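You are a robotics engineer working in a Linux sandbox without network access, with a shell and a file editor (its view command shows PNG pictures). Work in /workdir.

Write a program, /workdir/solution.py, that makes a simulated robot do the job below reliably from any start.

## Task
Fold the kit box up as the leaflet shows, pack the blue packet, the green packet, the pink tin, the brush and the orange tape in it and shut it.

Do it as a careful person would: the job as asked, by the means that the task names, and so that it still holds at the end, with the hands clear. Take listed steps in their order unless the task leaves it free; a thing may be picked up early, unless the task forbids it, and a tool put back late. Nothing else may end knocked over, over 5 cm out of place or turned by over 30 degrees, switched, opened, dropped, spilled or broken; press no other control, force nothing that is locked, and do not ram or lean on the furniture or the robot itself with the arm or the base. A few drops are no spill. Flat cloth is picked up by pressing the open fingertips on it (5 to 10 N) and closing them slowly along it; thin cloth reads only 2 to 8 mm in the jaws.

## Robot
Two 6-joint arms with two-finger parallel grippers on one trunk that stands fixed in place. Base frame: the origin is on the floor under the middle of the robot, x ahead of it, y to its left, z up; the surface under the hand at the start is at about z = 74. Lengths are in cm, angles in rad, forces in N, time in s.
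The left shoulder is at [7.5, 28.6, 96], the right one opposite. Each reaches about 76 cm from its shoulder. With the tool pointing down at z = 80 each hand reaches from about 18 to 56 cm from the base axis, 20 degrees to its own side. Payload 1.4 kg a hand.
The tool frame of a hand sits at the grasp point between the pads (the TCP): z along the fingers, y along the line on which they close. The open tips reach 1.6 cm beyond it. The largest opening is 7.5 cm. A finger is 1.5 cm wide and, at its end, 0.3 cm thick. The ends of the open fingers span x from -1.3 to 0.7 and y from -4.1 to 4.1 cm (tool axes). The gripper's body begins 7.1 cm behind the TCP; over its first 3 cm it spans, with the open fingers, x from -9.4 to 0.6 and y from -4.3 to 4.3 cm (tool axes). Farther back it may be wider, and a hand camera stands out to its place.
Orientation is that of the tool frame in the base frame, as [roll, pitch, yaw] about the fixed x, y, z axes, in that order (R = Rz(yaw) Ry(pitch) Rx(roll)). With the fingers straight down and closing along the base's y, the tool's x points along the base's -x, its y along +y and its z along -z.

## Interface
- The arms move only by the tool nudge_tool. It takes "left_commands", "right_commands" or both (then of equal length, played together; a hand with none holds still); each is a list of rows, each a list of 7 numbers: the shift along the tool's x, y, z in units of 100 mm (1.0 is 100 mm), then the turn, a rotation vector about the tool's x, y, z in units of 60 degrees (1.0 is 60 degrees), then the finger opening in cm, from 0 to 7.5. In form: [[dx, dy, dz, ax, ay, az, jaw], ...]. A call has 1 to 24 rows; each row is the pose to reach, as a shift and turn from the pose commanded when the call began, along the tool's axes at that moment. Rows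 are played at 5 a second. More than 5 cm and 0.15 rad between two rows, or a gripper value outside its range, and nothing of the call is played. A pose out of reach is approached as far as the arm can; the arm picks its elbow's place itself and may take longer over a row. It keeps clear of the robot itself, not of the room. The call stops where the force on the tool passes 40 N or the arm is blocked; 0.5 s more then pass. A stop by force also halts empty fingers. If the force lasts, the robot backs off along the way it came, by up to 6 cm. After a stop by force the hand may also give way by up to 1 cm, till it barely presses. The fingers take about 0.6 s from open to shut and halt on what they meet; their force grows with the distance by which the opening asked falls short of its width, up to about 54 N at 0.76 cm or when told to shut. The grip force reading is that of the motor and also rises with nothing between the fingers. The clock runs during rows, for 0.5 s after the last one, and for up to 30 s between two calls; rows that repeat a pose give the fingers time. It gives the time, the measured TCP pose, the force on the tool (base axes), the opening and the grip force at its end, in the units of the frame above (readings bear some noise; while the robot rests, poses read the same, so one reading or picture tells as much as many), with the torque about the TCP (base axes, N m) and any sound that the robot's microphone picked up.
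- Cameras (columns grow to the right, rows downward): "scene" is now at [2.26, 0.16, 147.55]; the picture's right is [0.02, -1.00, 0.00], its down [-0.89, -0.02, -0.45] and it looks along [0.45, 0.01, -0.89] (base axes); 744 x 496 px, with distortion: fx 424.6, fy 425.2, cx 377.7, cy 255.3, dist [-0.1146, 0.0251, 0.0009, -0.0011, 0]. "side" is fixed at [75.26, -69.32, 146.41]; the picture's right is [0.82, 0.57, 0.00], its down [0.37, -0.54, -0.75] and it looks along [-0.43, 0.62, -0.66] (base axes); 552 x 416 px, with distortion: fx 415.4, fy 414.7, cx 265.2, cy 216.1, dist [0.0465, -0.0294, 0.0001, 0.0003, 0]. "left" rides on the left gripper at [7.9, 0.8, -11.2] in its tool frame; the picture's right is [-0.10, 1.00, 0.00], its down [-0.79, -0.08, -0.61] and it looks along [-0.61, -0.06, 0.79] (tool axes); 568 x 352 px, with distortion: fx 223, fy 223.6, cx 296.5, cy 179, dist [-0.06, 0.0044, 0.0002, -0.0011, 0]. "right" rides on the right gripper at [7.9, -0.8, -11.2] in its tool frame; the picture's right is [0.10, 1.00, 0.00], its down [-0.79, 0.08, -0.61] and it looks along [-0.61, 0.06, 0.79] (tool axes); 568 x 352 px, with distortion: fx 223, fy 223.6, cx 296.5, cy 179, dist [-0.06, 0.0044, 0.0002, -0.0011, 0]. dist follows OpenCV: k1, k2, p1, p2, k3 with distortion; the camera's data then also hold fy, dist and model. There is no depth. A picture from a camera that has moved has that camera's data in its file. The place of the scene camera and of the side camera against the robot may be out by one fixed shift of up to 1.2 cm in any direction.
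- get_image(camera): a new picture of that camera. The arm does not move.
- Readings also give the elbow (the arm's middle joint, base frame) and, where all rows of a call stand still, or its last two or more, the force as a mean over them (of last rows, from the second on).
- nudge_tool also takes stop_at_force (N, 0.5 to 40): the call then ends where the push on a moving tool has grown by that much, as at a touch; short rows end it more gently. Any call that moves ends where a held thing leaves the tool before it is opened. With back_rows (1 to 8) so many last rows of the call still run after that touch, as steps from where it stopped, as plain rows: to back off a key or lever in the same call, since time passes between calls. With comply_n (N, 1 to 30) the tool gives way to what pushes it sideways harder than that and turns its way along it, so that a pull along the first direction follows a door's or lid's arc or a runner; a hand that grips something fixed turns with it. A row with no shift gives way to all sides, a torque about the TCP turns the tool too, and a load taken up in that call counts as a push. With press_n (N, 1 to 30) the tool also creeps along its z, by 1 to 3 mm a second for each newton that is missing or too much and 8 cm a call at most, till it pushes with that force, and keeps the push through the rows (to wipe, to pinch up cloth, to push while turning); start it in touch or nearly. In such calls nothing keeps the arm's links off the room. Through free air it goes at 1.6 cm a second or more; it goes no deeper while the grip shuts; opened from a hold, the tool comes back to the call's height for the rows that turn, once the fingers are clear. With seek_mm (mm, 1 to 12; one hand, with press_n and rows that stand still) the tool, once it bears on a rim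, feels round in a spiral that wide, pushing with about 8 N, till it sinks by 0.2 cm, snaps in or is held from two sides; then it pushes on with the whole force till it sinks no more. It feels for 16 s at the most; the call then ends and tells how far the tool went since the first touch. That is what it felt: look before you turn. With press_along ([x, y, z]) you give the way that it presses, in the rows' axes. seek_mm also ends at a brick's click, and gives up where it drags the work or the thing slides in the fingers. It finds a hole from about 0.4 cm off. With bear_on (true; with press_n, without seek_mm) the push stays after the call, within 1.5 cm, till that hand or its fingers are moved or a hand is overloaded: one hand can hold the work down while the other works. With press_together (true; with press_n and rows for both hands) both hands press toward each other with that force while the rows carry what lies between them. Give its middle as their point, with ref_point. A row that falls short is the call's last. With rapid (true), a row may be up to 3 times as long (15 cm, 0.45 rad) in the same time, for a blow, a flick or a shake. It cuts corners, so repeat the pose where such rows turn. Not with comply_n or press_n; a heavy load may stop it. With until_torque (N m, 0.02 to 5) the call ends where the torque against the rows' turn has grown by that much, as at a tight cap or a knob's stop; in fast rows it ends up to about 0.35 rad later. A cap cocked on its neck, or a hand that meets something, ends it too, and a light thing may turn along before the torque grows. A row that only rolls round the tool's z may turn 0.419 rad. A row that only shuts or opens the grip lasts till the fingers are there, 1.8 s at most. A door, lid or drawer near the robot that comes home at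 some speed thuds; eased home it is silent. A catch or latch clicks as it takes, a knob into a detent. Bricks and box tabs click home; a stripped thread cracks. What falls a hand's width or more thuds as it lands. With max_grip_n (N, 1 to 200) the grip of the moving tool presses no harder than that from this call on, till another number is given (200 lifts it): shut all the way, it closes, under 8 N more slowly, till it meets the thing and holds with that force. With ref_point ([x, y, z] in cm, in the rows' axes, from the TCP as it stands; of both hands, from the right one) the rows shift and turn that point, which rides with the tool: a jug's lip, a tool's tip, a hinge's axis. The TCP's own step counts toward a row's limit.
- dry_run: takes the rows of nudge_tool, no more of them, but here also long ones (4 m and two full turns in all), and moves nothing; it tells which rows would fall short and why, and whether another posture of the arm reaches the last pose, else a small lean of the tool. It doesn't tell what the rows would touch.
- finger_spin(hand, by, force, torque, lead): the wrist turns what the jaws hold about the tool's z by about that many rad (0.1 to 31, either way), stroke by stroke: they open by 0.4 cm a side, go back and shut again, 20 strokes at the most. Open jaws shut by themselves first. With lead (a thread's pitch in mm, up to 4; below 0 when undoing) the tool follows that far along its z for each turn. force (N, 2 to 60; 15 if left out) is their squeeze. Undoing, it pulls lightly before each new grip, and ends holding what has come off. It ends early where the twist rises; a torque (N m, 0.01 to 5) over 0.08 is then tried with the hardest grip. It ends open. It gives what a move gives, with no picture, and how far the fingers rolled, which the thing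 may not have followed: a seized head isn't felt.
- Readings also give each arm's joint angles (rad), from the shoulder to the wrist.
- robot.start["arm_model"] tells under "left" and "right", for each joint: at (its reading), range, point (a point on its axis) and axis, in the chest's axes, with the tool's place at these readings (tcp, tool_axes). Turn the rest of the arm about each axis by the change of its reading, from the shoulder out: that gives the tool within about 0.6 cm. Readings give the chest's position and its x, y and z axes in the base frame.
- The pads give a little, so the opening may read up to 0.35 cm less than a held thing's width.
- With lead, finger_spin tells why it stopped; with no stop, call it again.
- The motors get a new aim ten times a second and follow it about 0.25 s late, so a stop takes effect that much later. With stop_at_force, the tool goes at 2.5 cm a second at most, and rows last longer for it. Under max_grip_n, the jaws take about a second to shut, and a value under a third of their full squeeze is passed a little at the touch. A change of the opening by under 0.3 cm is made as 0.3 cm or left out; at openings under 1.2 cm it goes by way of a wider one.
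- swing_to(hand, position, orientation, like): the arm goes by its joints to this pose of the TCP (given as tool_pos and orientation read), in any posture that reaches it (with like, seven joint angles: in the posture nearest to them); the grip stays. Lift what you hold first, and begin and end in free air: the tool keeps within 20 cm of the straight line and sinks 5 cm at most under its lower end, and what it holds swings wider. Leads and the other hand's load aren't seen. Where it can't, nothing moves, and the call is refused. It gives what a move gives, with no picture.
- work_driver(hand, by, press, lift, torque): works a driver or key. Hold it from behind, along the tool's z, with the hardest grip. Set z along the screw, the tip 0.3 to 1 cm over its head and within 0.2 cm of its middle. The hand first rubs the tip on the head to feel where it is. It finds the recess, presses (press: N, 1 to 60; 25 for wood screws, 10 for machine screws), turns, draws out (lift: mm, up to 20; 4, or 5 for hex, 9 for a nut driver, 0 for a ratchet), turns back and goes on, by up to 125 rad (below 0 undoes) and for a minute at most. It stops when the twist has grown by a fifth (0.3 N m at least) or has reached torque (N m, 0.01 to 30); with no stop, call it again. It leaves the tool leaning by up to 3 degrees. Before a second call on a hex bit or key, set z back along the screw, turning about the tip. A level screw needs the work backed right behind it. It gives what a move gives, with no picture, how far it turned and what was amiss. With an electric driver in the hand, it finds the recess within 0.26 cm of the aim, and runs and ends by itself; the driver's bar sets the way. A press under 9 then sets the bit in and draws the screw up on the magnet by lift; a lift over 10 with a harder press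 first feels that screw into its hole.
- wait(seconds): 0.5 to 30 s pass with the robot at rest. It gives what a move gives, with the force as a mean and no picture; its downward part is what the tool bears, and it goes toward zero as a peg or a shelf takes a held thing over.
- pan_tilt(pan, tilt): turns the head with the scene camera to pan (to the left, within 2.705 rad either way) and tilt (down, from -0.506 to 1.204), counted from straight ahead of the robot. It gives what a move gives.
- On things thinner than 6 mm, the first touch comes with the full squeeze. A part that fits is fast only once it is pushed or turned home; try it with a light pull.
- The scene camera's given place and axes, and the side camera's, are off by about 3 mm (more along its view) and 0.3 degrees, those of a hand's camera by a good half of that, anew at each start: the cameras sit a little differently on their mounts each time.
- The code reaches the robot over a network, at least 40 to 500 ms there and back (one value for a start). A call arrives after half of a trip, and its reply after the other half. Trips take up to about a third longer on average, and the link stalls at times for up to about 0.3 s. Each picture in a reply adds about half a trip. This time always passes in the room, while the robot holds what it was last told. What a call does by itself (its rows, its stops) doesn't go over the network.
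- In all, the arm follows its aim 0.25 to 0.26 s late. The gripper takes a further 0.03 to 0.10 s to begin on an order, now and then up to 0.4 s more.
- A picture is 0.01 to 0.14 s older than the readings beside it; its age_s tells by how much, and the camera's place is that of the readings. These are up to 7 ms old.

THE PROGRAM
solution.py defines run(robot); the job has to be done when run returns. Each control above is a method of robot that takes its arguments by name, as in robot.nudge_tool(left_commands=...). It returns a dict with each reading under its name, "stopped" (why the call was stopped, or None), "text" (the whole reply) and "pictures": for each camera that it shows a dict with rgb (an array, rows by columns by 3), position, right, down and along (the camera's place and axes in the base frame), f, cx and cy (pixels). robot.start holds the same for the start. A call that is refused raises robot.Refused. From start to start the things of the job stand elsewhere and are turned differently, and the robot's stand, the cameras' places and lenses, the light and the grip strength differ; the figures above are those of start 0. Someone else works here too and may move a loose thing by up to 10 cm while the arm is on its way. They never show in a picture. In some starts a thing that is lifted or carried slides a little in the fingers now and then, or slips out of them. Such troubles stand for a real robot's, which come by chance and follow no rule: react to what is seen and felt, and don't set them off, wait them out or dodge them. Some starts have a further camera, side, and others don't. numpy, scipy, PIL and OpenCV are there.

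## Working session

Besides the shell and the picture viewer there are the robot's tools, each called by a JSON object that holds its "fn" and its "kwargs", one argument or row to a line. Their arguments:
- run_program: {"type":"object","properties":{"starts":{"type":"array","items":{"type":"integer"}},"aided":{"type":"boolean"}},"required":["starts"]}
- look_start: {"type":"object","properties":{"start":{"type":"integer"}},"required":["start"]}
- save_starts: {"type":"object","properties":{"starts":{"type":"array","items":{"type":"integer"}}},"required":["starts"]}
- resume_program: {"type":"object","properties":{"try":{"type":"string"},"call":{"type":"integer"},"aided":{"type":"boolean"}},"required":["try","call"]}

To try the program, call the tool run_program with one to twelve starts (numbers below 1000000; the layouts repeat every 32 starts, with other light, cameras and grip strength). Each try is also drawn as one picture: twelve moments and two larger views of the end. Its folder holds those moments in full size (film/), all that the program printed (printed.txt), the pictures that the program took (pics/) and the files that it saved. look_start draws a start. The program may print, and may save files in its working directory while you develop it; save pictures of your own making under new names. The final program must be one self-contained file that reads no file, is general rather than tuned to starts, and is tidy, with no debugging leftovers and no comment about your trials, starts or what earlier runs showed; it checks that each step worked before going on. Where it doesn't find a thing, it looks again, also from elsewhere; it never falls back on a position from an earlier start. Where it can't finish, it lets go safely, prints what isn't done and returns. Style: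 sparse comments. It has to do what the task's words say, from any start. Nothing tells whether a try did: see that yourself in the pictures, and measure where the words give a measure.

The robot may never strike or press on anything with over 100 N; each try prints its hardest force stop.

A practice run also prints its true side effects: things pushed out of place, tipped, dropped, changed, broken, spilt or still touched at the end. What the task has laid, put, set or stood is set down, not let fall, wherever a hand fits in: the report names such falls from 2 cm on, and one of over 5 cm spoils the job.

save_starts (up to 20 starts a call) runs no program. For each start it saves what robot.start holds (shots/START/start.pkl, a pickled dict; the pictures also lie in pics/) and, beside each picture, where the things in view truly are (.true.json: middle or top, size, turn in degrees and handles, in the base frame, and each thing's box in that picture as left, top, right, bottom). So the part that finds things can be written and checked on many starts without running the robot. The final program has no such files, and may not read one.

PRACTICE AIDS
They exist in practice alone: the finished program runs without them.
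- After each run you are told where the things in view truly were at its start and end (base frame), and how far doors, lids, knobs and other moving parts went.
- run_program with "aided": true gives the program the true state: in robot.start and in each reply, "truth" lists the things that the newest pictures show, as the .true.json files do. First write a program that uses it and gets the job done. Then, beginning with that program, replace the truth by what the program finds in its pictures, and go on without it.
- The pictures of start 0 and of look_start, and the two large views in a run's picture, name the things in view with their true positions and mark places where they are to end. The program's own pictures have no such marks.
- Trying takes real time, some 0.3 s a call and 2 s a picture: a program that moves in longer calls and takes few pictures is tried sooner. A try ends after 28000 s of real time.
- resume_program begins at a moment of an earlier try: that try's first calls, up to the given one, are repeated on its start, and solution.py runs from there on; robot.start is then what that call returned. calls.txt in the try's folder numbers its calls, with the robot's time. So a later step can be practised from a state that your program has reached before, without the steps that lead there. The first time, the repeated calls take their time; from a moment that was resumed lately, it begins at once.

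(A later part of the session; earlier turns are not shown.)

```bash
cd /workdir; cat src/h_fold.py
```

```text
# ---------------------------------------------------------------- folding

class Folder(Eyes):
    """Folds the blank up into an open box."""

    def plan(self, stroke, skip=(), others=None, hands=HANDS, paired=False):
        return self.choose(stroke.moved(*placement(self.box.pose)), self.obstacles(skip), others, hands, paired and others is not None)

    def approach(self, make, skip=(), plan=None, others=None, hands=HANDS):
        """Go to a stroke's first waypoint and look from there; gives its waypoints as the box then lies."""
        for attempt in range(3):
            plan = plan or self.plan(make(), skip, others, hands)
            if plan.margin < -.6:
                raise Trouble('no posture for the stroke')
            self.begin(plan)
            before = self.box.rims(), self.box.pose.copy()
            self.look(plan.hand)
            if norm(self.box.world(self.box.rims()) - self.box.world(*before)).max() < 1.5:
                return plan, self.again(plan, make())
            plan = None
        raise Trouble('the box keeps moving')

    def again(self, plan, stroke):
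        return stroke.moved(*placement(self.box.pose)).keys(plan.index)

    def ease(self, strokes, poses):
        """For each pose of the box: the margin that the best alternative of the hardest stroke has."""
        R, t = spin(EZ, poses[:, 2])[:, None, None], np.c_[poses[:, :2], np.full(len(poses), TABLE)][:, None, None]
        worst = np.full(len(poses), 9.)
        for s in strokes:
            tip, tool, force, best = turned(R, s.tip) + t, R @ s.R, turned(R, s.force), np.full(len(poses), -9.)
            jaw = np.broadcast_to(s.jaw, tip.shape[:-1])
            for side in {1, -1} - {-np.sign(s.end[0] * np.cos(self.box.pose[2]))}:
                q, spare, forearm = posture(side, tip, tool)
                *aim, twist = strained(tip, tool, force)
                margin = np.minimum.reduce([spare - 1, posture(side, *aim)[1] - 1, (.24 - twist) * 40]).min(2)
                margin = np.minimum(margin, np.minimum(2 * floor_gap(tip, tool, jaw).min(2) + 1, (1.3 - abs(np.diff(q, axis=2)).max((2, 3))) * 6))
                k = margin > -3
                balls = covering(tip[k], tool[k], jaw[k], forearm[k])
                margin[k] = np.minimum(margin[k], np.minimum(2 * plate_gap(balls) - .8, self.room.gap(balls)).min(1, initial=9))
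                best = np.maximum(best, margin.max(1))
            worst = np.minimum(worst, best)
        return worst

    def handles(self):
        return [n for n in ('side+', 'side-', 'front') if self.box.angle[n] > 55 and (n != 'front' or self.tucked)]

    def suit(self, *strokes):
        """Slide the box to where the strokes can be played, unless they can where it is."""
        for attempt in range(3):
            here = self.ease(strokes, self.box.pose[None])[0]
            if here > .6 - .3 * attempt:
                return
            steps = np.array(grid(np.arange(-12, 13, 2), np.arange(-9, 10, 3), np.arange(-24, 25, 8) * DEG if self.handles() else [0])).T
            poses, rims = self.box.pose + steps, self.box.rims()
            room = np.array([self.room.fit(self.box.world(rims, pose), pose) for pose in poses])
            way = norm(steps * vec(1, 1, 20))
            keep = np.argsort(way + 1e3 * (room < min(0., room[way.argmin()])))[:(room >= min(0., room[way.argmin()])).sum()][:260]
            ease = self.ease(strokes, poses[keep])
            astray = np.hypot(poses[keep, 1] + 2 * np.cos(poses[keep, 2]), 20 * wrap(poses[keep, 2], np.pi))
            i = (np.exp(1.5 - ease) + way[keep] / 16 + astray / 20 + .5 * np.exp(-room[keep])).argmin()
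            if ease[i] < here + .3:
                return
            self.slide(poses[keep[i]])

    def slide(self, goal):
        start, (R1, t1) = self.box.pose.copy(), placement(goal)

        def stroke():
            R0, t0 = placement(self.box.pose)
            if self.handles():
                tip, R, rock = (np.concatenate(a) for a in zip(*[handle_keys(self.box, n) for n in self.handles()]))
                jaw, shut, cost, press, drag = 4., 0., abs(rock) / 30, 0 * EZ, 0 * EZ
            else:
                tools = leanings(20, 20, 8)
                u, v, j = grid((-4, 0, 4), (2, 7), range(len(tools)))
                tip, R = np.c_[u, v, 0 * u + CARD], tools[j.astype(int)]
                jaw = shut = 6.
                cost, press = 30 * abs(R[:, 2, 1]) + abs(u) / 4 + abs(v - 7) / 5, -6 * EZ
                drag = 3.3 * R0.T @ unit(t1 - t0 + 1e-6)
            end, Q = (tip @ R1.T + t1 - t0) @ R0, R0.T @ R1 @ R
            return Stroke([key(tip + 6 * EZ, R, jaw), key(tip, R, jaw), key(tip, R, shut, press + drag), key(end, Q, shut, press + drag),
                           key(end, Q, shut, press), key(end, Q, jaw), key(end + 6 * EZ, Q, jaw)], cost)

        plan, keys = self.approach(stroke, skip=['side+', 'side-', 'front ear+', 'front ear-'] + family('front') if self.handles() else PANELS)
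        self.move(plan.arm, keys[:2])
        if self.handles() and self.grip(plan.arm, 0) < .08:
            raise Trouble('missed the wall')
        self.move(plan.arm, keys[2:], step=1.5)
        self.box.pose = np.array(goal)
        self.look(plan.hand, wide=True)
        self.log('slide', plan, start, goal)

    def pinch(self, name, squeeze):
        plan, keys = self.approach(lambda: pinch_stroke(self.box, name), family(name))
        arm = plan.arm
        self.move(arm, keys[:2])
        self.move(arm, keys[2:4], step=1.)
        held = self.grip(arm, 0, squeeze, hold=3)
        if held > keys[3][2] - 2.2:
            rolling = [key(tip, R, 0, force, moment) for tip, R, jaw, force, moment in
                       self.again(plan, pinch_stroke(self.box, name, held=held + .1))[4:]]
            self.move(arm, rolling, step=1.5)
        end = arm.width
        tip, R = arm.planned()
        self.move(arm, [key(tip, R, 0, -4 * EZ)], hold=0)
        self.grip(arm, 7.5)
        self.move(arm, [key(tip + 2.5 * EZ, R, 7.5), key(keys[0][0] + EZ, keys[0][1], 7.5)])
        self.expect(name, 10 + .8 * self.box.angle[name])
        self.look(plan.hand, name)
        self.log('pinch', plan, name, held, end)

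    def capture(self, arm, keys):
        self.move(arm, keys[:2])
        self.move(arm, keys[2:4], step=1.)
        self.grip(arm, 0)
        self.move(arm, keys[4:5], step=1.)
        if arm.width < .08:
            raise Trouble('the panel is not between the fingers')

    def roll(self, name, plan):
        plan, keys = self.approach(lambda: roll_stroke(self.box, name), family(name), plan)
        self.capture(plan.arm, keys)
        self.move(plan.arm, keys[5:8], step=1.5)
        held = plan.arm.width
        self.move(plan.arm, keys[8:])
        self.expect(name, max(self.box.angle[name], sprung(plan.stroke.top[0])))
        self.look(plan.hand, name)
        self.log('roll', plan, name, plan.stroke.top, held)

    def flatten(self, name):
        plan, keys = self.held(lambda: flatten_stroke(self.box, name), family(name), 16, PANELS[name].crease * EY)
        self.move(plan.arm, keys[:2])
        self.move(plan.arm, keys[2:9], step=1.)
        self.log('  flat', plan, self.box.local(plan.arm.pose()[0]), plan.arm.felt())
        self.move(plan.arm, keys[9:])
        self.expect(name, 90.)
        self.look(plan.hand, name)
        self.log('flatten', plan, name)

    def persist(self, what, done, step, tries):
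        """Repeat a step until it shows as done."""
        self.failures = []
        for attempt in range(tries):
            if done():
                return
            try:
                step(attempt)
            except (Trouble, self.robot.Refused) as trouble:
                print(f'{what}: {trouble}')
                self.failures += [self.last] * bool(self.last)
                for arm in sorted(self.arms.values(), key=lambda arm: arm.jaw + arm.width, reverse=True):
                    self.withdraw(arm)
                self.look(wide=True)
        if not done():
            raise Trouble(what + ' is not done')

    def fold(self, name, enough=74):
        def step(attempt):
            self.suit(*folding_strokes(self.box, name))
            plan = self.plan(roll_stroke(self.box, name), family(name)) if self.box.angle[name] > 6 else None
            if plan and plan.margin > -.3 and (plan.stroke.risk[0] < 3 or self.box.angle[name] > 30):
                self.roll(name, plan)
            else:
                self.pinch(name, (17, 15, 19)[attempt % 3])
        self.persist('folding the ' + name, lambda: self.box.angle[name] > enough, step, 12)

    def partners(self, make, skip, hold, around=(), paired=False):
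        """The plans for a stroke and for holding the box with the other hand meanwhile."""
        pairs = []
        for hand in HANDS:
            work = self.plan(make(), skip, hands=[hand])
            if work.margin > -.6:
                pairs.append((work, self.plan(hold(), around, work.balls(), [OTHER[hand]], paired)))
                if pairs[-1][1].margin < 1:
                    work = self.plan(make(), skip, pairs[-1][1].balls(), [hand], paired)
                    pairs.append((work, self.plan(hold(), around, work.balls(), [OTHER[hand]], paired)))
        pairs = [p for p in pairs if min(p[0].margin, p[1].margin) > -.6]
        if not pairs:
            raise Trouble('no postures for both hands')
        return min(pairs, key=lambda p: p[0].score + p[1].score)

    def bring(self, plan, make):
        """Like approach, but the other hand stays where it is."""
        if plan.margin < -.6:
            raise Trouble('no posture for the stroke')
        self.last = plan
        self.travel(plan.arm, plan.keys[0])
        self.look(plan.hand)
        return plan, self.again(plan, make())

    def held(self, make, skip, press, near):
        """Press the box down with one hand and bring the other to the start of a stroke."""
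        def hold():
            return hold_stroke(self.box, press, near)
        work, holder = self.partners(make, skip, hold)
        if holder.arm.force[2] > 1 - press or arm_gap(work.balls(), holder.arm.balls()).min() < 3:
            self.release()
            holder, keys = self.approach(hold, (), holder, work.balls(), [holder.hand])
            self.move(holder.arm, keys)
        return self.bring(work, make)

    def release(self):
        for arm in self.arms.values():
            if arm.force[2] < -1 and arm.jaw == 0 and arm.planned()[0][2] < TABLE + 4:
                tip, R = arm.planned()
                if arm.width > .08:
                    self.move(arm, [key(tip, R)])
                    self.grip(arm, 3.)
                self.move(arm, [key(tip, R, arm.jaw), key(vec(*tip[:2], TABLE + 7.5), R, arm.jaw)])

    def fold_ear(self, name, enough=79):
        def step(attempt):
            if self.ease([ear_stroke(self.box, name, True)], self.box.pose[None])[0] < 0:
                self.release()
                self.suit(ear_stroke(self.box, name, True))
            plan, keys = self.held(lambda: ear_stroke(self.box, name), family(PANELS[name].parent), 9, -1.2 * PANELS[name].crease[1] * EY)
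            self.move(plan.arm, keys[:2])
            if self.grip(plan.arm, 0) < .08:
                raise Trouble('missed the ear')
            self.move(plan.arm, keys[2:7])
            held = plan.arm.width
            self.move(plan.arm, keys[7:])
            self.expect(name, max(self.box.angle[name], sprung(plan.stroke.top[0])))
            self.look(plan.hand, name)
            self.log('ear', plan, name, plan.stroke.top, held)
        self.persist('folding the ' + name, lambda: self.box.angle[name] > enough, step, 6)

    def raise_front(self):
        plan, keys = self.held(lambda: raise_stroke(self.box), family('front'), 16, 8 * EY)
        self.capture(plan.arm, keys)
        self.move(plan.arm, keys[5:7], step=1.5)
        self.move(plan.arm, keys[7:])
        self.look(plan.hand, *family('front'))
        self.log('raise', plan)

    def tuck(self):
        plan, keys = self.held(lambda: tuck_stroke(self.box), family('front') + ['front ear+', 'front ear-'], 16, 8 * EY)
        arm, bias, (u, v, w) = plan.arm, 0., placement(self.box.pose)[0].T
        self.move(arm, keys[:2])
        self.move(arm, keys[2:5])
        for tip, *rest in keys[5:7]:
            for again in range(3):
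                self.move(arm, [key(tip + bias * v, *rest)], step=1.)
                miss = (tip - arm.pose()[0]) @ v
                if abs(miss) < .2:
                    break
                bias = np.clip(bias + miss, -1.5, 1.5)
        self.heard = ''
        self.move(arm, [key(tip + bias * v, *rest) for tip, *rest in keys[7:13]], step=1., hold=6, max_grip_n=200)
        tip, R = arm.pose()[0], keys[12][1]
        self.log('tuck', plan, bias, self.box.local(tip), arm.width, arm.squeeze)
        for rocking in range(6):
            if arm.width < 1.15:
                break
            self.move(arm, [key(tip, R, 0, up * EZ, moment * u) for moment, up in ((110, 3), (-90, -5), (0, 0))], step=.5)
            self.log('rock', plan, arm.width)
        foot = keys[12][0]
        for squeeze in (9, 12, 7, 15):
            if 'click' in self.heard or arm.width > 1.5:
                break
            self.move(arm, [key(arm.pose()[0], R)])
            self.grip(arm, 1.7)
            self.move(arm, [key(foot + 1.8 * EZ, R, 1.7)])
            self.grip(arm, 0, squeeze, hold=5)
            self.move(arm, [key(foot, R, 0, -(4 + 1.5 * squeeze) * EZ)], step=1., hold=4)
            self.log('stroke', plan, squeeze, arm.width, self.box.local(arm.pose()[0]), arm.felt())
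        self.tucked = 'click' in self.heard
        self.move(arm, [key(arm.pose()[0], R)])
        self.grip(arm, arm.width + 1.8)
        self.move(arm, [key(foot + 7 * EZ, R, arm.jaw)])
        self.look(plan.hand, *family('front'))
        self.log('tucked', plan, self.tucked)

    def fold_front(self):
        def step(attempt):
            if self.box.angle['front'] > 30:
                return self.tuck()
            plan = self.plan(raise_stroke(self.box), family('front')) if free_edge(self.box, 'inner')[1] > 9 else None
            if plan and plan.margin > -.3 and plan.stroke.risk[0] < 3:
                return self.raise_front()
            self.release()
            self.pinch('inner', (17, 15, 19)[attempt % 3])
        self.persist('rolling the front wall over', lambda: self.tucked, step, 4)
        self.release()

    def shut_lid(self):
        for name in ('back ear+', 'back ear-'):
            self.fold_ear(name)
        self.release()
        lid, wall, ajar = family('back'), family('front') + ['front ear+', 'front ear-'], Box(self.box.pose)
        ajar.angle.update(back=max(15., self.box.angle['back']), lid=self.box.angle['lid'])
        self.suit(lift_stroke(self.box), push_stroke(ajar), clasp_stroke(ajar))
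        push, clasp = self.partners(lambda: push_stroke(ajar), lid, lambda: clasp_stroke(ajar), wall, True)
        clasp, holding = self.approach(lambda: clasp_stroke(self.box), wall, clasp, push.balls()[:1], [clasp.hand])
        self.move(clasp.arm, holding[:2])
        if self.grip(clasp.arm, 0) < .08:
            raise Trouble('missed the front wall')
        self.move(clasp.arm, holding[2:4])
        for attempt in range(3):
            if lid_end(self.box)[2] > 3.5:
                break
            plan, keys = self.bring(self.plan(lift_stroke(self.box), lid, clasp.arm.balls(), [push.hand]), lambda: lift_stroke(self.box))
            self.move(plan.arm, keys[:2])
            if self.grip(plan.arm, 0, 10, hold=4) < .08:
                raise Trouble('missed the wing')
            self.move(plan.arm, keys[2:8])
            self.look(plan.hand)
            self.log('lift', plan, plan.stroke.top, plan.arm.width)
            self.move(plan.arm, keys[8:], max_grip_n=200)
            self.expect('back', sprung(.9 * plan.stroke.top[0]) - 6)
            self.look(plan.hand)
            self.log('lifted', plan)
        if lid_end(self.box)[2] < 3:
            raise Trouble('the lid lies flat')
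        push, keys = self.bring(self.plan(push_stroke(self.box), lid, clasp.balls(), [push.hand], True), lambda: push_stroke(self.box))
        holding = self.again(clasp, clasp_stroke(self.box))
        self.move(push.arm, keys[:3])
        self.move(push.arm, keys[3:9])
        self.look(clasp.hand)
        self.log('up', push)
        self.move(clasp.arm, holding[2:3])
        self.move(clasp.arm, [key(holding[2][0] + .6 * placement(self.box.pose)[0][:, 1], holding[2][1], 2.1), holding[8]], step=1.)
        self.move(push.arm, keys[9:10])
        self.move(clasp.arm, holding[10:])
        self.move(push.arm, keys[10:11])
        self.look(clasp.hand)
        self.log('over', push, self.box.local(push.arm.pose()[0])[1:])
        self.cap(clasp.arm, push.arm, keys[11])

    def settle(self, arm, waypoint, bias, limit):
        """Go to a waypoint against an unknown load; gives how far beyond it the arm had to aim."""
        for again in range(4):
            self.move(arm, [key(waypoint[0] + bias, *waypoint[1:])], step=1.)
            better = np.clip(bias + waypoint[0] - arm.pose()[0], -limit, limit)
            if norm(better - bias) < .25:
                break
            bias = better
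        return bias

    def cap(self, arm, other, away):
        stroke, v = cap_stroke(self.box).moved(*placement(self.box.pose)), placement(self.box.pose)[0][:, 1]
        there = other.balls()
        cap = self.choose(stroke, None, [there] * 3 + [there + 99] * 9, [arm.name], True)
        cap, keys = self.bring(cap, lambda: cap_stroke(self.box))
        self.move(arm, keys[:3], step=1.)
        self.move(other, [away])
        self.look(other.name)
        self.log('took', cap, self.box.local(arm.pose()[0])[1:], self.box.local(keys[2][0])[1:])
        prop, propping = self.bring(self.plan(prop_stroke(self.box), PANELS, cap.balls(), [other.name]), lambda: prop_stroke(self.box))
        self.move(other, propping[:4], step=1.)
        self.box.pose[:2] += (self.box.local(other.pose()[0])[1] - 9.7) * v[:2]
        keys, bias = self.again(cap, cap_stroke(self.box)), np.zeros(3)
        for i in range(3, 11):
            if i < 8:
                bias = self.settle(arm, keys[i], bias, vec(3, 3, 1))
            else:
                self.move(arm, keys[i:i + 1], step=1.)
            self.look(other.name)
            self.log('cap', prop, i, bias, self.box.local(arm.pose()[0])[1:], self.box.local(keys[i][0])[1:], self.box.local(other.pose()[0])[1:])
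        self.move(arm, keys[11:])
        self.move(other, propping[4:])
        self.look(other.name)
        self.log('shut', None)
```

```bash
cd /workdir; cat src/x_aid.py src/x_eyes.py src/x_main.py fit0.py data.py
```

```text
import pickle, os, glob, time
np.set_printoptions(precision=1, suppress=True, linewidth=200)
TRUE = {'front': 'front wall', 'top': 'wall top', 'inner': 'inner wall', 'back': 'back wall', 'lid': 'lid', 'flap': 'lid flap'}
for _t, _w in (('+', 'right'), ('-', 'left')):
    TRUE.update({'side' + _t: _w + ' side', 'front ear' + _t: _w + ' front ear', 'back ear' + _t: _w + ' back ear', 'wing' + _t: _w + ' lid wing'})
SHORT = {n: ''.join(w[0] for w in n.split())+(n[-1] if n[-1] in '+-' else n[1:3]) for n in TRUE}


SEEN = {}


class Spy:
    def __init__(s, robot):
        s.r, s.start, s.Refused, s.n, s.T, s.clock, s.fresh = robot, robot.start, robot.Refused, 0, {}, robot.start['clock'], {}
        s.take(robot.start)

    def take(s, r):
        s.clock = r.get('clock', s.clock)
        for t in r.get('truth', []): s.T[t['name']] = t; s.fresh[t['name']] = s.n

    def __getattr__(s, name):
        def call(**k):
            r = getattr(s.r, name)(**k); s.n += 1; s.take(r)
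            if name == 'nudge_tool':
                odd = [l for l in r['text'].split('\n') if not l.startswith(('left_', 'right_', 'chest', 'head', 'clock', 'truth')) and 'joints allow' not in l and l]
                if odd: print('   ', s.n, ' / '.join(odd)[:400])
            return r
        return call

    def angles(s):
        A = {n: s.T['kit box ' + w]['now'] for n, w in TRUE.items() if 'kit box ' + w in s.T}
        if 'lid' in A and 'centre' in s.T['kit box lid'] and s.fresh['kit box lid'] >= s.fresh.get('kit box back wall', -1) and s.T['kit box lid']['centre'][2] > 75:
            p = Box(s.pose()).local(vec(*s.T['kit box lid']['centre'])); l = A['lid'] * DEG
            A['back'] = (np.arctan2(p[2] - .15, p[1] - 9.15) - np.arctan2(8.68 * np.sin(l), 5.05 + 8.68 * np.cos(l))) / DEG
        return A

    def pose(s):
        b = s.T['kit box']; return vec(*b['centre'][:2], b['yaw'] * DEG)


class Dev:
    def log(self, what, plan, *more):
        A = ' '.join('%s%s%.0f' % (SHORT[n], '=' if self.robot.n - self.robot.fresh.get('kit box ' + TRUE[n], 0) < 4 else '~', a) for n, a in self.robot.angles().items() if abs(a - SEEN.get(n, 0)) > 1.4)
        SEEN.update({n: a for n, a in self.robot.angles().items() if abs(a - SEEN.get(n, 0)) > 1.4})
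        p = self.robot.pose() / vec(1, 1, DEG)
        print('%d %.0fs' % (self.robot.n, self.robot.clock), what, plan and '%s m%.1f' % (plan.hand[0], plan.margin), *[round(m, 2) if isinstance(m, float) else m for m in more], '|', p, A)

    def checkpoint(self, label):
        state = {k: v for k, v in self.__dict__.items() if k not in ('robot', 'arms', 'box', 'room', 'last', 'failures')}
        D = dict(state=state, arms={h: a.__dict__ for h, a in self.arms.items()}, box=self.box.__dict__, room=self.room.__dict__, T=self.robot.T, n=self.robot.n, label=label,
                 start={k: v for k, v in self.robot.start.items() if k != 'pictures'})
        self.note(self.robot.wait(seconds=.5)); D['n'] = self.robot.n; D['clock'] = self.robot.clock; D['tip'] = self.arms['left'].q.copy()
        if not os.environ.get('MOCK'): pickle.dump(D, open('/workdir/ck/%s_%s.pkl' % (os.path.basename(os.getcwd()), label), 'wb'))
        print('checkpoint', label, 'call', self.robot.n)


def resumed(Job, robot):
    spy = Spy(robot)
    if robot.start['clock'] < 1: return Job(spy), None
    for f in sorted(glob.glob('/workdir/ck/*.pkl'))[::-1]:
        D = pickle.load(open(f, 'rb'))
        if abs(D['clock'] - robot.start['clock']) < .06 and abs(np.array(robot.start['left_joint angles'])[JOINTS] - D['tip']).max() < .01:
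            spy.start = D['start']; job = Job(spy); job.__dict__.update(D['state']); job.box = Box(vec(0, 0, 0)); job.box.__dict__.update(D['box']); job.room.__dict__.update(D['room'])
            for h in HANDS: job.arms[h].__dict__.update(D['arms'][h])
            spy.T = {**D['T'], **spy.T}; spy.fresh = dict.fromkeys(spy.T, 0); spy.n = D['n']; print('resumed', f)
            return job, D['label']
    raise RuntimeError('no checkpoint %s' % robot.start['clock'])



def from_look(Job, robot, ck, look):
    D, L = pickle.load(open('/workdir/ck/' + ck + '.pkl', 'rb')), pickle.load(open('/workdir/runs/' + look + '.pkl', 'rb'))
    spy = Spy(robot); spy.start = D['start']; job = Job(spy); job.__dict__.update(D['state']); job.room.__dict__.update(D['room'])
    job.box = Box(L['pose']); job.box.angle.update(L['angle'])
    for h in HANDS: job.arms[h].__dict__.update(L['arms'][h])
    spy.T = {**L['T'], **spy.T}; spy.fresh = dict.fromkeys(spy.T, 0); spy.n = int(look[-4:])
    return job

class Eyes(Rig, Dev):
    tucked = False

    def expect(self, name, angle):
        self.box.angle[name] = angle

    def look(self, hand=None, *names, wide=False):
        D = dict(pics={}, arms={h: dict(a.__dict__) for h, a in self.arms.items()}, prior=(self.box.pose.copy(), dict(self.box.angle)), names=names, wide=wide)
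        for c in ['scene'] + [hand] * bool(hand) + ['side'] * ('side' in self.robot.start.get('cams', 'side') and self.tucked and not os.environ.get('MOCK')):
            D['pics'][c] = {k: v for k, v in self.robot.get_image(camera=c)['pictures'][c].items() if k != 'rgb'}; D['pics'][c]['n'] = self.robot.n
        self.box.pose = self.robot.pose(); self.box.angle.update(self.robot.angles())
        D.update(T=dict(self.robot.T), pose=self.box.pose.copy(), angle=dict(self.box.angle), fresh=dict(self.robot.fresh))
        if not os.environ.get('MOCK'): pickle.dump(D, open('look%04d.pkl' % self.robot.n, 'wb'))

    def calibrate(self):
        self.box = Box(self.robot.pose()); Rb, c = placement(self.box.pose)
        for h, a in self.arms.items():
            self.park(self.arms[OTHER[h]]); rows, Y = [], []
            for (x, y, z), tilt, roll in (((40, 16, 90), .2, 0), ((38, 13, 86), .3, 1.1), ((50, 14, 88), .6, -.9), ((36, 18, 84), 0, -.5), ((34, -3, 86), .3, .6), ((42, 3, 85), .5, -.4)):
                p = vec(x, y * a.side + 2, z); rad = unit([x - 6, p[1] - 30 * a.side, 0])
                self.travel(a, key(p, rotv(cross(rad, EZ) * tilt) @ rotv(EZ * roll * a.side) @ frame(-EZ, -rad), 3))
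                p = self.robot.get_image(camera=h)['pictures'][h]
                if not os.environ.get('MOCK'): pickle.dump(dict(pics={h: {**{k: v for k, v in p.items() if k != 'rgb'}, 'n': self.robot.n}}, arms={h: dict(a.__dict__) for h, a in self.arms.items()}, pose=self.box.pose.copy(), angle=dict(self.box.angle)), open('cal%04d.pkl' % self.robot.n, 'wb'))
                Rc, tc = campose(p); pr, Rr, P, A = a.fk(a.q); pt, Rt = a.fk(a.true_q())[:2]; Q = Rt @ Rr.T
                Rc, tc = Q @ Rc, pt + Q @ (tc - pr)
                R, t, n, m, sd, rms = fit_blank(p, Rb.T @ Rc, Rb.T @ (tc - c)); R = Rb @ R; t = Rb @ t + c
                if sd[:3].max() > .3: continue
                J = np.r_[cross(A, tc - P).T, 20 * A.T]; C = np.zeros((6, 6)); C[:3, :3] = Rt; C[3:, 3:] = Rt * 20
                rows.append(np.c_[J, C]); Y.append(np.r_[t - tc, 20 * logr(R @ Rc.T)])
            while True:
                A = np.vstack(rows); y = np.concatenate(Y); w = .08 / np.r_[np.ones(6) * 2 * DEG, [.13] * 3, [.17 * DEG] * 3]
                x = np.linalg.solve(A.T @ A + np.diag(w ** 2), A.T @ y); e = norm((y - A @ x).reshape(-1, 6))
                if e.max() < .3 or len(Y) < 4: break
                rows.pop(e.argmax()); Y.pop(e.argmax())
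            if not os.environ.get('MOCK'): a.offset = x[:6]; a.way = a.way + x[:6]
            print('cal', h, len(rows), x[:6] / DEG, (y - A @ x).std().round(2))
            self.park(a)


def run(robot):
    job, at = resumed(Folder, robot)
    def sides():
        def ease(n): return job.ease(folding_strokes(job.box, n), job.box.pose[None])[0]
        for n in sorted(('side+', 'side-'), key=ease, reverse=True): job.fold(n)
    def flat():
        for n in ('side+', 'side-'):
            job.suit(flatten_stroke(job.box, n, True)); job.flatten(n)
        job.release()
        job.persist('pinch', lambda: free_edge(job.box, 'inner')[1] > 9, lambda k: job.pinch('inner', (17, 15, 19)[k % 3]), 5)
    def ears():
        job.suit(*[ear_stroke(job.box, n, True) for n in EARS])
        for n in EARS: job.fold_ear(n)
        job.release()
    def flaps():
        for n in ('wing+', 'wing-', 'flap'): job.fold(n, 60)
    def flat2():
        for n in ('wing+', 'wing-', 'flap'):
            job.release(); job.suit(flatten_stroke(job.box, n, True)); job.flatten(n)
        job.release()
    EARS = ['back ear+', 'back ear-', 'front ear+', 'front ear-']
    steps = [('cal', job.calibrate), ('sides', sides), ('flat', flat), ('ears', ears), ('front', job.fold_front), ('flaps', flaps), ('flat2', flat2), ('shut', job.shut_lid)]
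    first = [n for n, f in steps].index(at) + 1 if at else 0
    for n, f in steps[first:]:
        t = time.process_time(); f(); job.checkpoint(n); print('cpu %.0f' % (time.process_time() - t))
def blank_points():
    P=[];N=[];K=[]
    def add(a,b,kind,step=.6):
        a,b=np.array(a,float),np.array(b,float); L=np.linalg.norm(b-a); n=max(1,int((L-.6)/step)); d=(b-a)/L
        for t in (np.arange(n)+.5)/n*(L-.6)+.3:
            for s in (1,-1):
                p=a+d*t; P.append([s*p[0],p[1],.3]); N.append([s*d[1],-d[0],0]); K.append(kind)
    for line in ([(0,-19.82),(3.8,-19.82)],[(7.6,-19.82),(9.55,-19.82),(9.85,-15.)],[(10.5,-14.7),(13.9,-14.7),(15.05,-12.8),(15.05,-8.8)],[(15.2,-8.8),(15.2,8.8)],[(15.05,8.8),(15.05,12.8),(13.9,14.7),(11.5,14.7)],WING[1:],[(9.4,31.55),(8.15,35.92),(0,35.92)]):
        for a,b in zip(line,line[1:]): add(a,b,0)
    for v,u in ((-9.15,10),(9.15,10),(14.2,9.5),(31.55,9.3),(-14.55,9.7)): add((0,v),(u,v),1)
    add((10.15,-8.5),(10.15,8.5),1); add((9.7,15.5),(9.7,30.5),1)
    add((10.6,8.8),(15,8.8),1); add((10.6,-8.8),(15,-8.8),1)
    return np.array(P),np.array(N),np.array(K)
BP,BN,BK=blank_points()
def proj(p,c):
    z=np.maximum(c[...,2],1e-3); x=c[...,0]/z;y=c[...,1]/z;k1,k2,p1,p2,k3=p['dist'];r=np.minimum(x*x+y*y,4)
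    g=1+k1*r+k2*r*r+k3*r**3
    return np.stack([p['f']*(x*g+2*p1*x*y+p2*(r+2*x*x))+p['cx'],p['fy']*(y*g+p1*(r+2*y*y)+2*p2*x*y)+p['cy']],-1)
def fit_blank(p,Rc,tc,dbg=None):
    """Rc,tc: camera pose in the box frame"""
    rgb=cv2.GaussianBlur(p['rgb'].astype(np.float32),(0,0),.7); H,W=rgb.shape[:2]
    lum=rgb.sum(-1)+10; ch=(rgb[...,0]-rgb[...,1])/lum; L=np.log(lum)
    x=np.zeros(6)
    def cam(x,P): 
        return (P-tc-x[:3])@(rotv(x[3:]/20)@Rc)
    for it,rng in enumerate((14,10,6,4,3,3)):
        c=cam(x,BP); m=proj(p,c); ok=(c[:,2]>3)&(m[:,0]>4)&(m[:,0]<W-5)&(m[:,1]>4)&(m[:,1]<H-5)
        P,N,K,m=BP[ok],BN[ok],BK[ok],m[ok]
        t=proj(p,cam(x,P+.1*np.cross([0,0,1],N)))-m; n=np.c_[t[:,1],-t[:,0]]; n/=np.linalg.norm(n,axis=1)[:,None]
        sc=((proj(p,cam(x,P+.1*N))-m)*n).sum(1)*10; n*=np.sign(sc)[:,None]; sc=abs(sc)
        s=np.arange(-rng-6,rng+6.1,.5); S=(m[:,None]+s[None,:,None]*n[:,None]).astype(np.float32)
        tt=np.c_[n[:,1],-n[:,0]][:,None].astype(np.float32)
        get=lambda im: sum(cv2.remap(im,(S+k*tt)[...,0],(S+k*tt)[...,1],cv2.INTER_LINEAR,borderMode=cv2.BORDER_REPLICATE) for k in (-1.5,0,1.5))/3
        C,Lm=get(ch),get(L); cm=np.median(cv2.remap(L,m[K==1,:1].astype(np.float32),m[K==1,1:].astype(np.float32),1))
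        i=np.arange(12,len(s)-12)
        step=(C[:,i-3]-C[:,i+3])/.08*(Lm[:,i+8]>cm-.8)
        w=np.clip(np.round(sc*.45*2),4,12).astype(int)[:,None]; g=lambda j:np.take_along_axis(Lm,j,1)
        ridge=np.minimum(g(i-w),g(i+w))-Lm[:,i]; ridge=(.5*ridge+.25*(g(i-w)+g(i+w)-2*Lm[:,i]))/.06*(ridge>0)*(ridge<.25)*(Lm[:,i]>cm-.6)
        sco=np.where(K[:,None]==0,step,ridge); j=(sco*np.exp(-.3*(s[i]/rng)**2)).argmax(1).clip(1,len(i)-2); r=np.arange(len(j))
        a,b,c_=sco[r,j-1],sco[r,j],sco[r,j+1]; d=s[i][j]+.5*np.clip(.5*(a-c_)/np.minimum(a-2*b+c_,-1e-6),-1,1)
        good=b>.5; wt=np.where(K==0,1,.6)*good*(sc>2)
        tgt=(m*n).sum(1)+d
        for k in range(4):
            res=lambda x:(proj(p,cam(x,P))*n).sum(1)-tgt
            r0=res(x); Jm=np.array([(res(x+1e-3*e)-r0)/1e-3 for e in np.eye(6)]).T
            w2=wt/(1+(r0/(rng/3 if k<2 else rng/4))**2)**2*1.0
            Hh=Jm.T@(Jm*w2[:,None])*.3+np.eye(6)*1.
            x=x-np.linalg.solve(Hh,Jm.T@(w2*r0)*.3+x*1.)
    inl=(abs(r0)<1.2)&(wt>0)
    if dbg is not None:
        im=cv2.resize(p['rgb'][...,::-1],None,fx=1.5,fy=1.5)
        for (u,v),g in zip(proj(p,cam(x,P)),inl): cv2.circle(im,(int(u*1.5+.75),int(v*1.5+.75)),1,(0,255,0) if g else (0,0,255),-1)
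        dbg.append(im)
    return rotv(x[3:]/20)@Rc,tc+x[:3],inl.sum(),len(inl),np.sqrt(np.diag(np.linalg.inv(Hh))),r0[inl].std()
def campose(p): return Rotation.from_matrix(np.c_[p['right'],p['down'],p['along']]).as_matrix(),np.array(p['position'])
import pickle, glob, json, os, numpy as np, cv2
def looks(run):
    """All recorded looks of a run, with their pictures' files."""
    run = glob.glob(f'/workdir/runs/{run}*')[0]
    I = [(f, json.load(open(f))) for f in sorted(glob.glob(run + '/pics/*.json'), key=lambda f: int(os.path.basename(f).split('_')[0])) if 'true' not in f and '/000_' not in f]
    out, k = [], 0
    for f in sorted(glob.glob(run + '/look*.pkl') + glob.glob(run + '/cal*.pkl'), key=lambda f: f[-8:]):
        D = pickle.load(open(f, 'rb')); D['file'] = f
        for c, p in sorted(D['pics'].items(), key=lambda a: a[1]['n']):
            j = k
            while j < len(I) and not (I[j][0].endswith(c + '.json') and np.allclose(I[j][1]['position'], p['position'], atol=.011)): j += 1
            if j < len(I): p['file'] = I[j][0][:-4] + 'png'; k = j + 1
            else: del D['pics'][c]
        out.append(D)
    return out
def rgb(p): return cv2.imread(p['file'])[..., ::-1].copy()
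```

```bash
cd /workdir; cat src/g_strokes.py
```

```text
# ---------------------------------------------------------------- strokes, in the box frame

CREASE = 35.                                             # N cm that a long crease resists with
SPAN = {'side': 7., 'wing': 3.5, 'flap': 5., 'inne': 2.4}


def free_edge(box, name):
    """The middle of a panel's free edge, and the panel's slope against the table in degrees."""
    panel, (R, t) = PANELS[name], panel_frames(box.angle)[name]
    out = R @ panel.out
    return R @ (panel.crease + panel.length * panel.out) + t, np.arctan2(out[2], out @ panel.out) / DEG


def rolled(panel, roll, rock, flip):
    """The tool with its pads along a crease: rolled about it from upright, and rocked in the pads' plane."""
    return spin(panel.axis, roll * DEG) @ spin(panel.out, rock * DEG) @ frame(-EZ, along(flip, panel.axis))


def stations(name, coarse):
    span = SPAN[name[:4]]
    return np.linspace(-span, span, 3 if coarse else 5), (1, -1), np.arange(-36, 37, 12 if coarse else 6)


def pinch_stroke(box, name, coarse=False, held=None):
    """One fingertip presses down beside the crease, the other takes the panel's edge up as the hand rolls."""
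    panel, (edge, slope) = PANELS[name], free_edge(box, name)
    t, flip, rock = grid(*stations(name, coarse))
    jaw = min(7.5, (edge - panel.crease) @ panel.out + 2.4)
    held = held or jaw - 1
    foot = vec(*edge[:2], CARD) + along(t, panel.axis) + (.45 - jaw) * panel.out

    def at(roll, opening, press, moment, lift=0.):
        R = rolled(panel, roll, rock, flip)
        corner = turned(R, along(.65 * np.clip(-8 * R[:, 2, 0], -1, 1), EX) + along(flip * (opening / 2 + .2), EY))
        return key(foot - corner + lift * EZ, R, opening, -press * EZ, moment * panel.axis - cross(corner, press * EZ))

    press = 21 if slope < 6 else 17
    keys = [at(-3.5, jaw, 0, 0, 6), at(-3.5, jaw, 0, 0, 1), at(-3.5, jaw, 0, 0), at(-3.5, jaw, press, -.3 * press * jaw),
            at(0, held, press, 5), at(12, held, press, CREASE), at(22, held, 17, CREASE + 5), at(32, held - .2, 13, CREASE + 5)]
    return Stroke(keys, cost=abs(t) / 100 + abs(rock) / 40)


def capture_keys(box, name, t, flip, rock, lean):
    """Waypoints that bring a raised panel between the pads; and how deep it then lies."""
    panel, (edge, slope) = PANELS[name], free_edge(box, name)
    R, tilt = rolled(panel, -lean, rock, flip), spin(panel.axis, -lean * DEG)
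    corner = .65 * abs(np.sin(rock * DEG))
    depth = np.minimum(3., (edge[2] - .3 * np.sin(lean * DEG)) / np.cos(lean * DEG) - corner)
    skew_angle = np.clip(90 - lean - slope, -20, 65)
    jaw = np.minimum(7.5, (depth + corner) * np.tan(abs(skew_angle) * DEG) + 2.4)
    outer = edge + along(t, panel.axis) - along(depth, tilt @ EZ)
    touch = along(-3. * (depth < 2.9), EZ)

    def at(opening, gap, force=0 * EZ, lift=0.):
        return key(outer + gap * panel.out - along(opening / 2, tilt @ panel.out) + along(lift, EZ), R, opening, force)

    return [at(jaw, 1.1, lift=depth + 2.5), at(jaw, 1.1, touch), at(jaw, -.2, touch), at(jaw - 1.8, -.2, touch)], depth, skew_angle


def capture_cost(depth, skew_angle, rock):
    return np.exp((skew_angle - 46) / 6) + np.exp((1.1 - depth) * 2.5) + abs(rock) / 60


def roll_stroke(box, name, coarse=False):
    """Take a panel by its faces and roll it far over, so that it springs back to about upright."""
    panel, slope = PANELS[name], free_edge(box, name)[1]
    leans = np.minimum(coarse[:1] if coarse else (0, 8, 16, 24, 32, 40), max(0., 88 - slope))
    t, flip, rock, lean, top = grid(*stations(name, coarse), leans, (28,) if name == 'flap' else coarse[1:] if coarse else (30, 40, 48, 55, 61))
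    keys, depth, skew_angle = capture_keys(box, name, t, flip, rock, lean)

    def at(roll, lift, load=1., jaw=0., back=0.):
        out = spin(panel.axis, roll * DEG) @ EZ
        offset = along(panel.length - depth + back, out) + lift * EZ
        force = -3 * load * EZ
        return key(panel.crease + along(t, panel.axis) + offset, rolled(panel, roll, rock, flip), jaw, force,
                   load * CREASE * panel.axis - cross(offset, force))

    keys += [at(-lean, .6, .8), at(top / 3 - lean / 2, .6), at(top * .7, .4), at(top, 0), at(top / 2, .2, .5),
             at(0 * top, .2, 0), at(0 * top, .2, 0, 3.), at(0 * top, 0, 0, 3., depth + 1.5)]
    risk = capture_cost(depth, skew_angle, rock)
    return Stroke(keys, risk + (top.max() - top) / 4, risk=risk, top=top + 90)


def flatten_stroke(box, name, coarse=False):
    """The back of the shut fingers bears on an upright panel's edge and lays it flat onto its parent."""
    panel, start = PANELS[name], box.angle[name]
    t, flip, rock = grid(*stations(name, coarse))

    def at(angle, down, inward, gap=0., lift=0.):
        Q = rotv(panel.axis * angle * DEG)
        if angle < 110:
            tip = Q @ (panel.length * panel.out - CARD / 2 * EZ) + .6 * panel.out - .9 * EZ
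        else:
            tip = Q @ ((panel.length - .9) * panel.out - CARD / 2 * EZ) + .3 * panel.out
        tip = panel.crease + tip + along(t, panel.axis) + along(lift + .5 * abs(np.sin(rock * DEG)), EZ) + gap * panel.out
        return key(tip, rolled(panel, 0, rock, flip), 0., -down * EZ - inward * panel.out)

    most = 20 if 'side' in name else 13
    keys = [at(start, 0, 0, 1, 5), at(start, 0, 0, 1), at(start, 0, 0), at(95, .3, 1.2), at(115, 1.2, 2.5), at(135, 4, 3.5),
            at(147, .65 * most, 4), at(160, most, 3), at(175, most, 2), at(150, 5, 1.5), at(115, 1, 1), at(88, 0, 0), at(88, 0, 0, .5, 5)]
    return Stroke(keys[::2] if coarse else keys, cost=abs(t) / 100 + abs(rock) / 30)


def folding_strokes(box, name):
    """Coarse versions of what it takes to stand a panel up."""
    def at(angle):
        later = Box(box.pose)
        later.angle = {**box.angle, name: max(angle, box.angle[name])}
        return later
    first = [pinch_stroke(box, name, True), roll_stroke(at(24), name, (20, 30))] if box.angle[name] < 45 else []
    return first + [roll_stroke(at(60), name, (8, 58))]


def ear_stroke(box, name, coarse=False):
    """Take an ear of an upright side from above and turn it in."""
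    panel, start = PANELS[name], box.angle[name]
    outward = np.sign(panel.crease[0]) * EX
    reach, flip, rock, end = grid((3.9, 4.5), (1, -1), (-14, -7, 0, 7, 14), [162 if start > -10 else 100] if coarse else (65, 100, 130, 150, 162, 170))

    def at(angle, side=88., jaw=0., lift=0.):
        R, t = panel_frames({**box.angle, panel.parent: side})[panel.parent]
        Q = R @ spin(panel.axis, (angle + 0 * reach) * DEG)
        tip = R @ panel.crease + t + turned(Q, along(reach, panel.out)) + (lift + .5) * EZ
        return key(tip, Q @ spin(EZ, rock * DEG) @ frame(-outward, along(flip, panel.out)), jaw)

    side = (box.angle[panel.parent] + 88) / 2
    keys = [at(start, side, 4., 5.), at(start, side, 4.)] + [at(start + (end - start) * k / 4) for k in range(5)]
    rest = np.maximum(sprung(end), start)
    keys += [at((end + rest) / 2), at(rest, 94), at(rest, 92, 2.5), at(rest, 92, 2.5, 5.)]
    return Stroke(keys, abs(rock) / 30 + (170 - end) / 8 + 4.5 - reach, panel.out[1], top=end)


def hold_stroke(box, press, near):
    """Press the shut fingers on a panel that lies flat."""
    frames = panel_frames(box.angle)
    spots = [(u, v, CARD) for name, vs in (('front', [-12]), ('base', [-5, 0, 3, 5.5]), ('back', [11.7]), ('lid', [17, 22]))
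             for v in vs for u in (-5, 0, 5) if frames[name][0][2, 2] > .995]
    spots, R = np.array(spots), leanings(30, 15, 12)
    i, j = (a.astype(int) for a in grid(range(len(spots)), range(len(R))))
    tip, R = spots[i], R[j]
    keys = [key(tip + 7 * EZ, R), key(tip + EZ, R), key(tip, R, 0, -press * EZ)]
    return Stroke(keys, cost=norm(tip - near) / 10 + 4 * (1 + R[:, 2, 2]) + (abs(tip[:, 1]) > 9) * press / 8)


def wall_point(front, slope, reach):
    """A point on the inner wall's outer face, given the front wall's and the inner wall's slopes."""
    def direction(angle):
        return vec(0, -np.cos(angle * DEG), np.sin(angle * DEG))
    return (PANELS['front'].crease + 5.05 * direction(front) + .7 * direction((front + slope) / 2) + reach * direction(slope)
            + CARD / 2 * direction(slope - 90))


def raise_stroke(box, coarse=False):
    """Take the inner wall by its faces and stand the front wall up with it."""
    panel = PANELS['inner']
    t, flip, rock, lean = grid(*stations('inner', coarse), (35,) if coarse else (10, 20, 30, 38, 45))
    keys, depth, skew_angle = capture_keys(box, 'inner', t, flip, rock, lean)

    def at(front, slope, force, jaw=0., back=0.):
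        slope = slope + 0 * t
        tip = np.array([wall_point(f, s, panel.length - d + b) for f, s, d, b in np.broadcast(front, slope, depth, back)])
        return key(tip + along(t, panel.axis), rolled(panel, slope - 90, rock, flip), jaw, force, .5 * CREASE * panel.axis * (jaw == 0))

    first = np.maximum(box.angle['front'], (90 - lean) / 2.2)
    keys += [at(first, 90 - lean, -1.5 * EZ), at(62, 92, vec(0, 1.5, -1.5)), at(92, 125, vec(0, 3.5, -2)),
             at(55, 78, 0 * EZ), at(55, 78, 0 * EZ, 3.), at(55, 78, 0 * EZ, 3., depth + 1.5)]
    risk = capture_cost(depth, skew_angle, rock)
    return Stroke(keys, risk, -1, risk=risk)


def tuck_stroke(box, coarse=False):
    """One fingertip rolls the inner wall over the ears while the other backs the front wall; then both squeeze."""
    panel, front, slope = PANELS['inner'], box.angle['front'], free_edge(box, 'inner')[1]
    t, flip, rock = grid((-1.5, 0, 1.5), (1, -1), np.arange(-24, 25, 12 if coarse else 6))

    def at(front, slope, lean, inward=0., down=0., gap=0., lift=0.):
        tip = wall_point(front, slope, 4.1)
        normal = vec(0, np.sin(slope * DEG), np.cos(slope * DEG))
        closing = vec(0, np.cos(lean * DEG), np.sin(lean * DEG))
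        jaw = 5.2 if slope < 170 else (tip[1] + 9.3 + 3 * np.cos(front * DEG)) / closing[1]
        middle = tip - gap * normal - (jaw / 2 + .15 * (slope < 200)) * closing + lift * EZ
        force = vec(0, inward, -down)
        return key(middle + along(t, panel.axis), rolled(panel, -lean, rock, flip), jaw, force, cross(tip - middle, force))

    keys = [at(front, slope, 28, gap=2, lift=5), at(front, slope, 28, gap=2), at(front, slope, 28)]
    keys += [at(front + (84 - front) * k, slope + (max(150, slope) - slope) * k, 28 - 6 * k, 2.5 * k ** .5, 4 * k ** 3) for k in (.25, .5, .75, 1)]
    keys += [at(*row) for row in ((86, 175, 18, 0, 7), (87, 195, 16, -1, 9), (88, 215, 12, 0, 9), (89, 235, 7, 1, 7), (90, 252, 3, 1, 4))]
    end = key(vec(0, -8.8, 1.4) + along(t, panel.axis), rolled(panel, 0 * t, rock, flip), 0.)
    keys += [end, key(end[0] + 7 * EZ, end[1], 2.6)]
    return Stroke(keys, abs(t) / 5 + abs(rock) / 20, -1)


def handle_keys(box, name, coarse=False):
    """Alternatives for taking an upright wall from above."""
    panel = PANELS[name]
    t, flip, rock = grid(np.linspace(-5, 5, 3), (1, -1), np.arange(-30, 31, 15))
    slope = 90. if name == 'front' else (box.angle[name] + 88) / 2
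    out = spin(panel.axis, slope * DEG) @ panel.out
    return panel.crease + along(t, panel.axis) + 2.8 * out - (name == 'front') * .35 * panel.out, rolled(panel, slope - 90, rock, flip), rock


def heading(slope):
    return along(np.cos(slope * DEG), EY) + along(np.sin(slope * DEG), EZ)


def lid_point(back, slope, reach, inward=0., across=0.):
    """A point so far along the lid from its hinge and so far from its middle plane."""
    return (PANELS['back'].crease + 5.05 * heading(back) + along(reach, heading(slope)) + along(inward, heading(slope + 90))
            + along(across, EX))


def lid_end(box):
    return lid_point(box.angle['back'], box.angle['back'] + box.angle['lid'], 17.35)


def scoop(lean, turn=0.):
    """The tool leans back from the lid, with the fingers' straight edge toward it."""
    return spin(EX, -lean * DEG) @ spin(EZ, turn * DEG) @ frame(-EZ, -EY)


def lift_stroke(box):
    """Take a wing lightly, so that it can turn between the pads, and lift the lid with it."""
    side, reach, first, last, top = grid((1, -1), (7.5, 9.5), (-15, 0), (0, 10, 20, 30), (66, 76, 86))
    back, slope = box.angle['back'], box.angle['back'] + box.angle['lid']
    tilt = side * (np.where(side > 0, box.angle['wing+'], box.angle['wing-']) - 90)

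    def at(share, load=0., jaw=0., away=0.):
        angle = slope + (top - slope) * share
        R = spin(EX, (first + (last - first) * share) * DEG) @ frame(-EZ, EY)
        tip = lid_point(back + .9 * (angle - slope), angle, reach, 2.2, 9.7 * side - 2.2 * np.sin(tilt * DEG))
        return key(tip - away * R[:, :, 2], R, jaw, load * (lid_point(0, angle, .8, 1) - lid_point(0, angle, 0)))

    keys = [at(0, 0, 3., 5), at(0, 0, 3.), at(0)] + [at(k, 2 + 1.5 * k) for k in (.2, .4, .6, .8, 1)]
    keys += [at(.7, 1), at(.4), at(.4, 0, 3.), at(.4, 0, 3., 6)]
    return Stroke(keys, (86 - top) / 8 + np.exp((top - last - 62) / 4) + abs(first) / 30, 1, top=top)


def push_stroke(box):
    """The shut fingers reach under the lid's end and push it over, till it is two thirds shut."""
    t, first_lean, last_turn, last_lean = grid((-5, 0, 5), (25, 32, 40), (-80, -55, -30, 0, 30, 55, 80), (15, 25, 35))
    first = vec(box.angle['back'], box.angle['lid'])
    upright = vec(118, 0) + max(29, first[1]) * vec(-1, 1)
    depth = np.clip((lid_end(box)[2] - 1.8) / np.cos(first_lean * DEG), 1.5, 3.5)

    def at(back, lid, push=0., down=0., gap=0., lift=0.):
        slope = back + lid
        share = np.clip((slope - 45) / 100, 0, 1)
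        lean = first_lean + (last_lean - first_lean) * share
        deep = depth + (5.5 - depth) * min(1., 1.5 * share) + max(0., slope - 118) / 10
        R = scoop(lean, last_turn * share)
        under = lid_point(back, slope, 17.35, -.15, t) + along(deep, R[:, :, 2])
        corner = np.where((slope < 90 - lean)[:, None], under, lid_point(back, slope, 17.35 - deep, -.15, t))
        tip = corner - along(.65 * np.clip(4 * R[:, :, 0] @ heading(slope + 90), -1, 1), R[:, :, 0])
        inward = -heading(slope) * np.clip((115 - slope) / 30, 0, 3) * (push > 0)
        return key(tip + gap * EY + lift * EZ, R, 0., push * heading(slope + 90) + inward - down * EZ)

    keys = [at(*first, gap=5, lift=6), at(*first, gap=5), at(*first, .1)]
    keys += [at(*(first + (upright - first) * k), 1.5 + k) for k in (.2, .4, .6, .8, 1)] + [at(*upright, 2.4)]
    keys += [at(89, 46, 2.5, .5), at(89, 58, 2.5, 1), at(89, 58, gap=5, lift=4)]
    return Stroke(keys, abs(t) / 20 + abs(last_turn) / 120 + (40 - first_lean) / 15 + (35 - last_lean) / 60, 1)


def clasp_stroke(box):
    """In step with the push: hold the front wall, then lean out of the flap's way, still backing the wall, and leave."""
    t, flip, rock = grid((-5, 0, 5), (1, -1), np.arange(-20, 21, 10))
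    R = rolled(PANELS['front'], 0 * t, rock, flip)
    tip = vec(0, -8.8, 2.8) + along(t, EX)
    keys = [key(tip + 6 * EZ, R, 3.), key(tip, R, 3.), key(tip, R)] + [key(tip, R, 0, -12 * EZ, -50 * EX)] * 5
    lean = spin(EX, 30 * DEG)
    tip, R = vec(0, -9.1, 3.3) + along(t, EX) + 1.05 * lean @ EY, lean @ R
    keys += [key(tip, R, 2.1)] * 2 + [key(tip + 4 * lean @ EZ - EY, R, 2.1), key(tip + 5 * EZ - 7 * EY, R, 2.1)]
    return Stroke(keys, abs(t) / 15 + abs(rock) / 20, -1)


def cap_stroke(box):
    """The open fingers straddle the lid's end: one bends the flap in behind the front wall, the other presses the lid home."""
    t, flip, rock, jaw = grid((-5, 0, 5), (1, -1), np.arange(-24, 25, 8), (4.4, 5.))
    rest, reach = min(box.angle['flap'], 90.), 3.15

    def astride(touch, end, lean, force, lift):
        middle = touch + along(end * jaw / 2, heading(lean)) + along(.65 * abs(np.sin(rock * DEG)) + lift, EZ)
        return key(middle + along(t, EX), rolled(PANELS['front'], -lean, rock, flip), jaw, force, cross(touch - middle, force))

    def bending(lid, flap, down=2., lift=0.):
        slope, normal = 88 + lid, heading(178 + lid + flap)
        lean = np.arcsin(reach * np.sin(flap * DEG) / jaw) / DEG + slope - 180
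        touch = lid_point(88, slope, 17.35) + reach * heading(slope + flap) - CARD / 2 * normal
        return astride(touch, 1, lean, (flap - rest) * .45 / reach * normal - down * EZ, lift)

    def pressing(lid, lean, down, lift=0.):
        return astride(lid_point(88, 88 + lid, 14, -CARD / 2), -1, lean + 0 * t, -down * EZ, lift)

    keys = [bending(58, rest, 0, 5), bending(58, rest, 0, 2), bending(64, rest)]
    keys += [bending(64 + 6 * k, rest + (108 - rest) * k, 1.) for k in (1 / 3, 2 / 3, 1)] + [bending(76, 106), bending(81, 101)]
    keys += [pressing(86, 12, 6), pressing(92, -5, 16), pressing(92, -5, 0), pressing(92, -5, 0, 7)]
    return Stroke(keys, abs(t) / 15 + abs(rock) / 20, -1)


def prop_stroke(box):
    """The shut fingers stand on the table against the back wall."""
    t, flip, rock, lean = grid((-4, 0, 4), (1, -1), np.arange(-24, 25, 8), (12, 19))
    R = rolled(PANELS['front'], lean, rock, flip)
    tip = along(t, EX) + 9.7 * EY + along(.65 * abs(np.sin(rock * DEG)), EZ)
    keys = [key(tip + vec(0, 4, 9), R), key(tip + vec(0, 2.5, 1), R), key(tip + .7 * EZ, R), key(tip, R, 0, -18 * EZ)]
    return Stroke(keys + [key(tip, R), key(tip + vec(0, 3, 8), R)], abs(t) / 15 + abs(rock) / 20, 1)
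```

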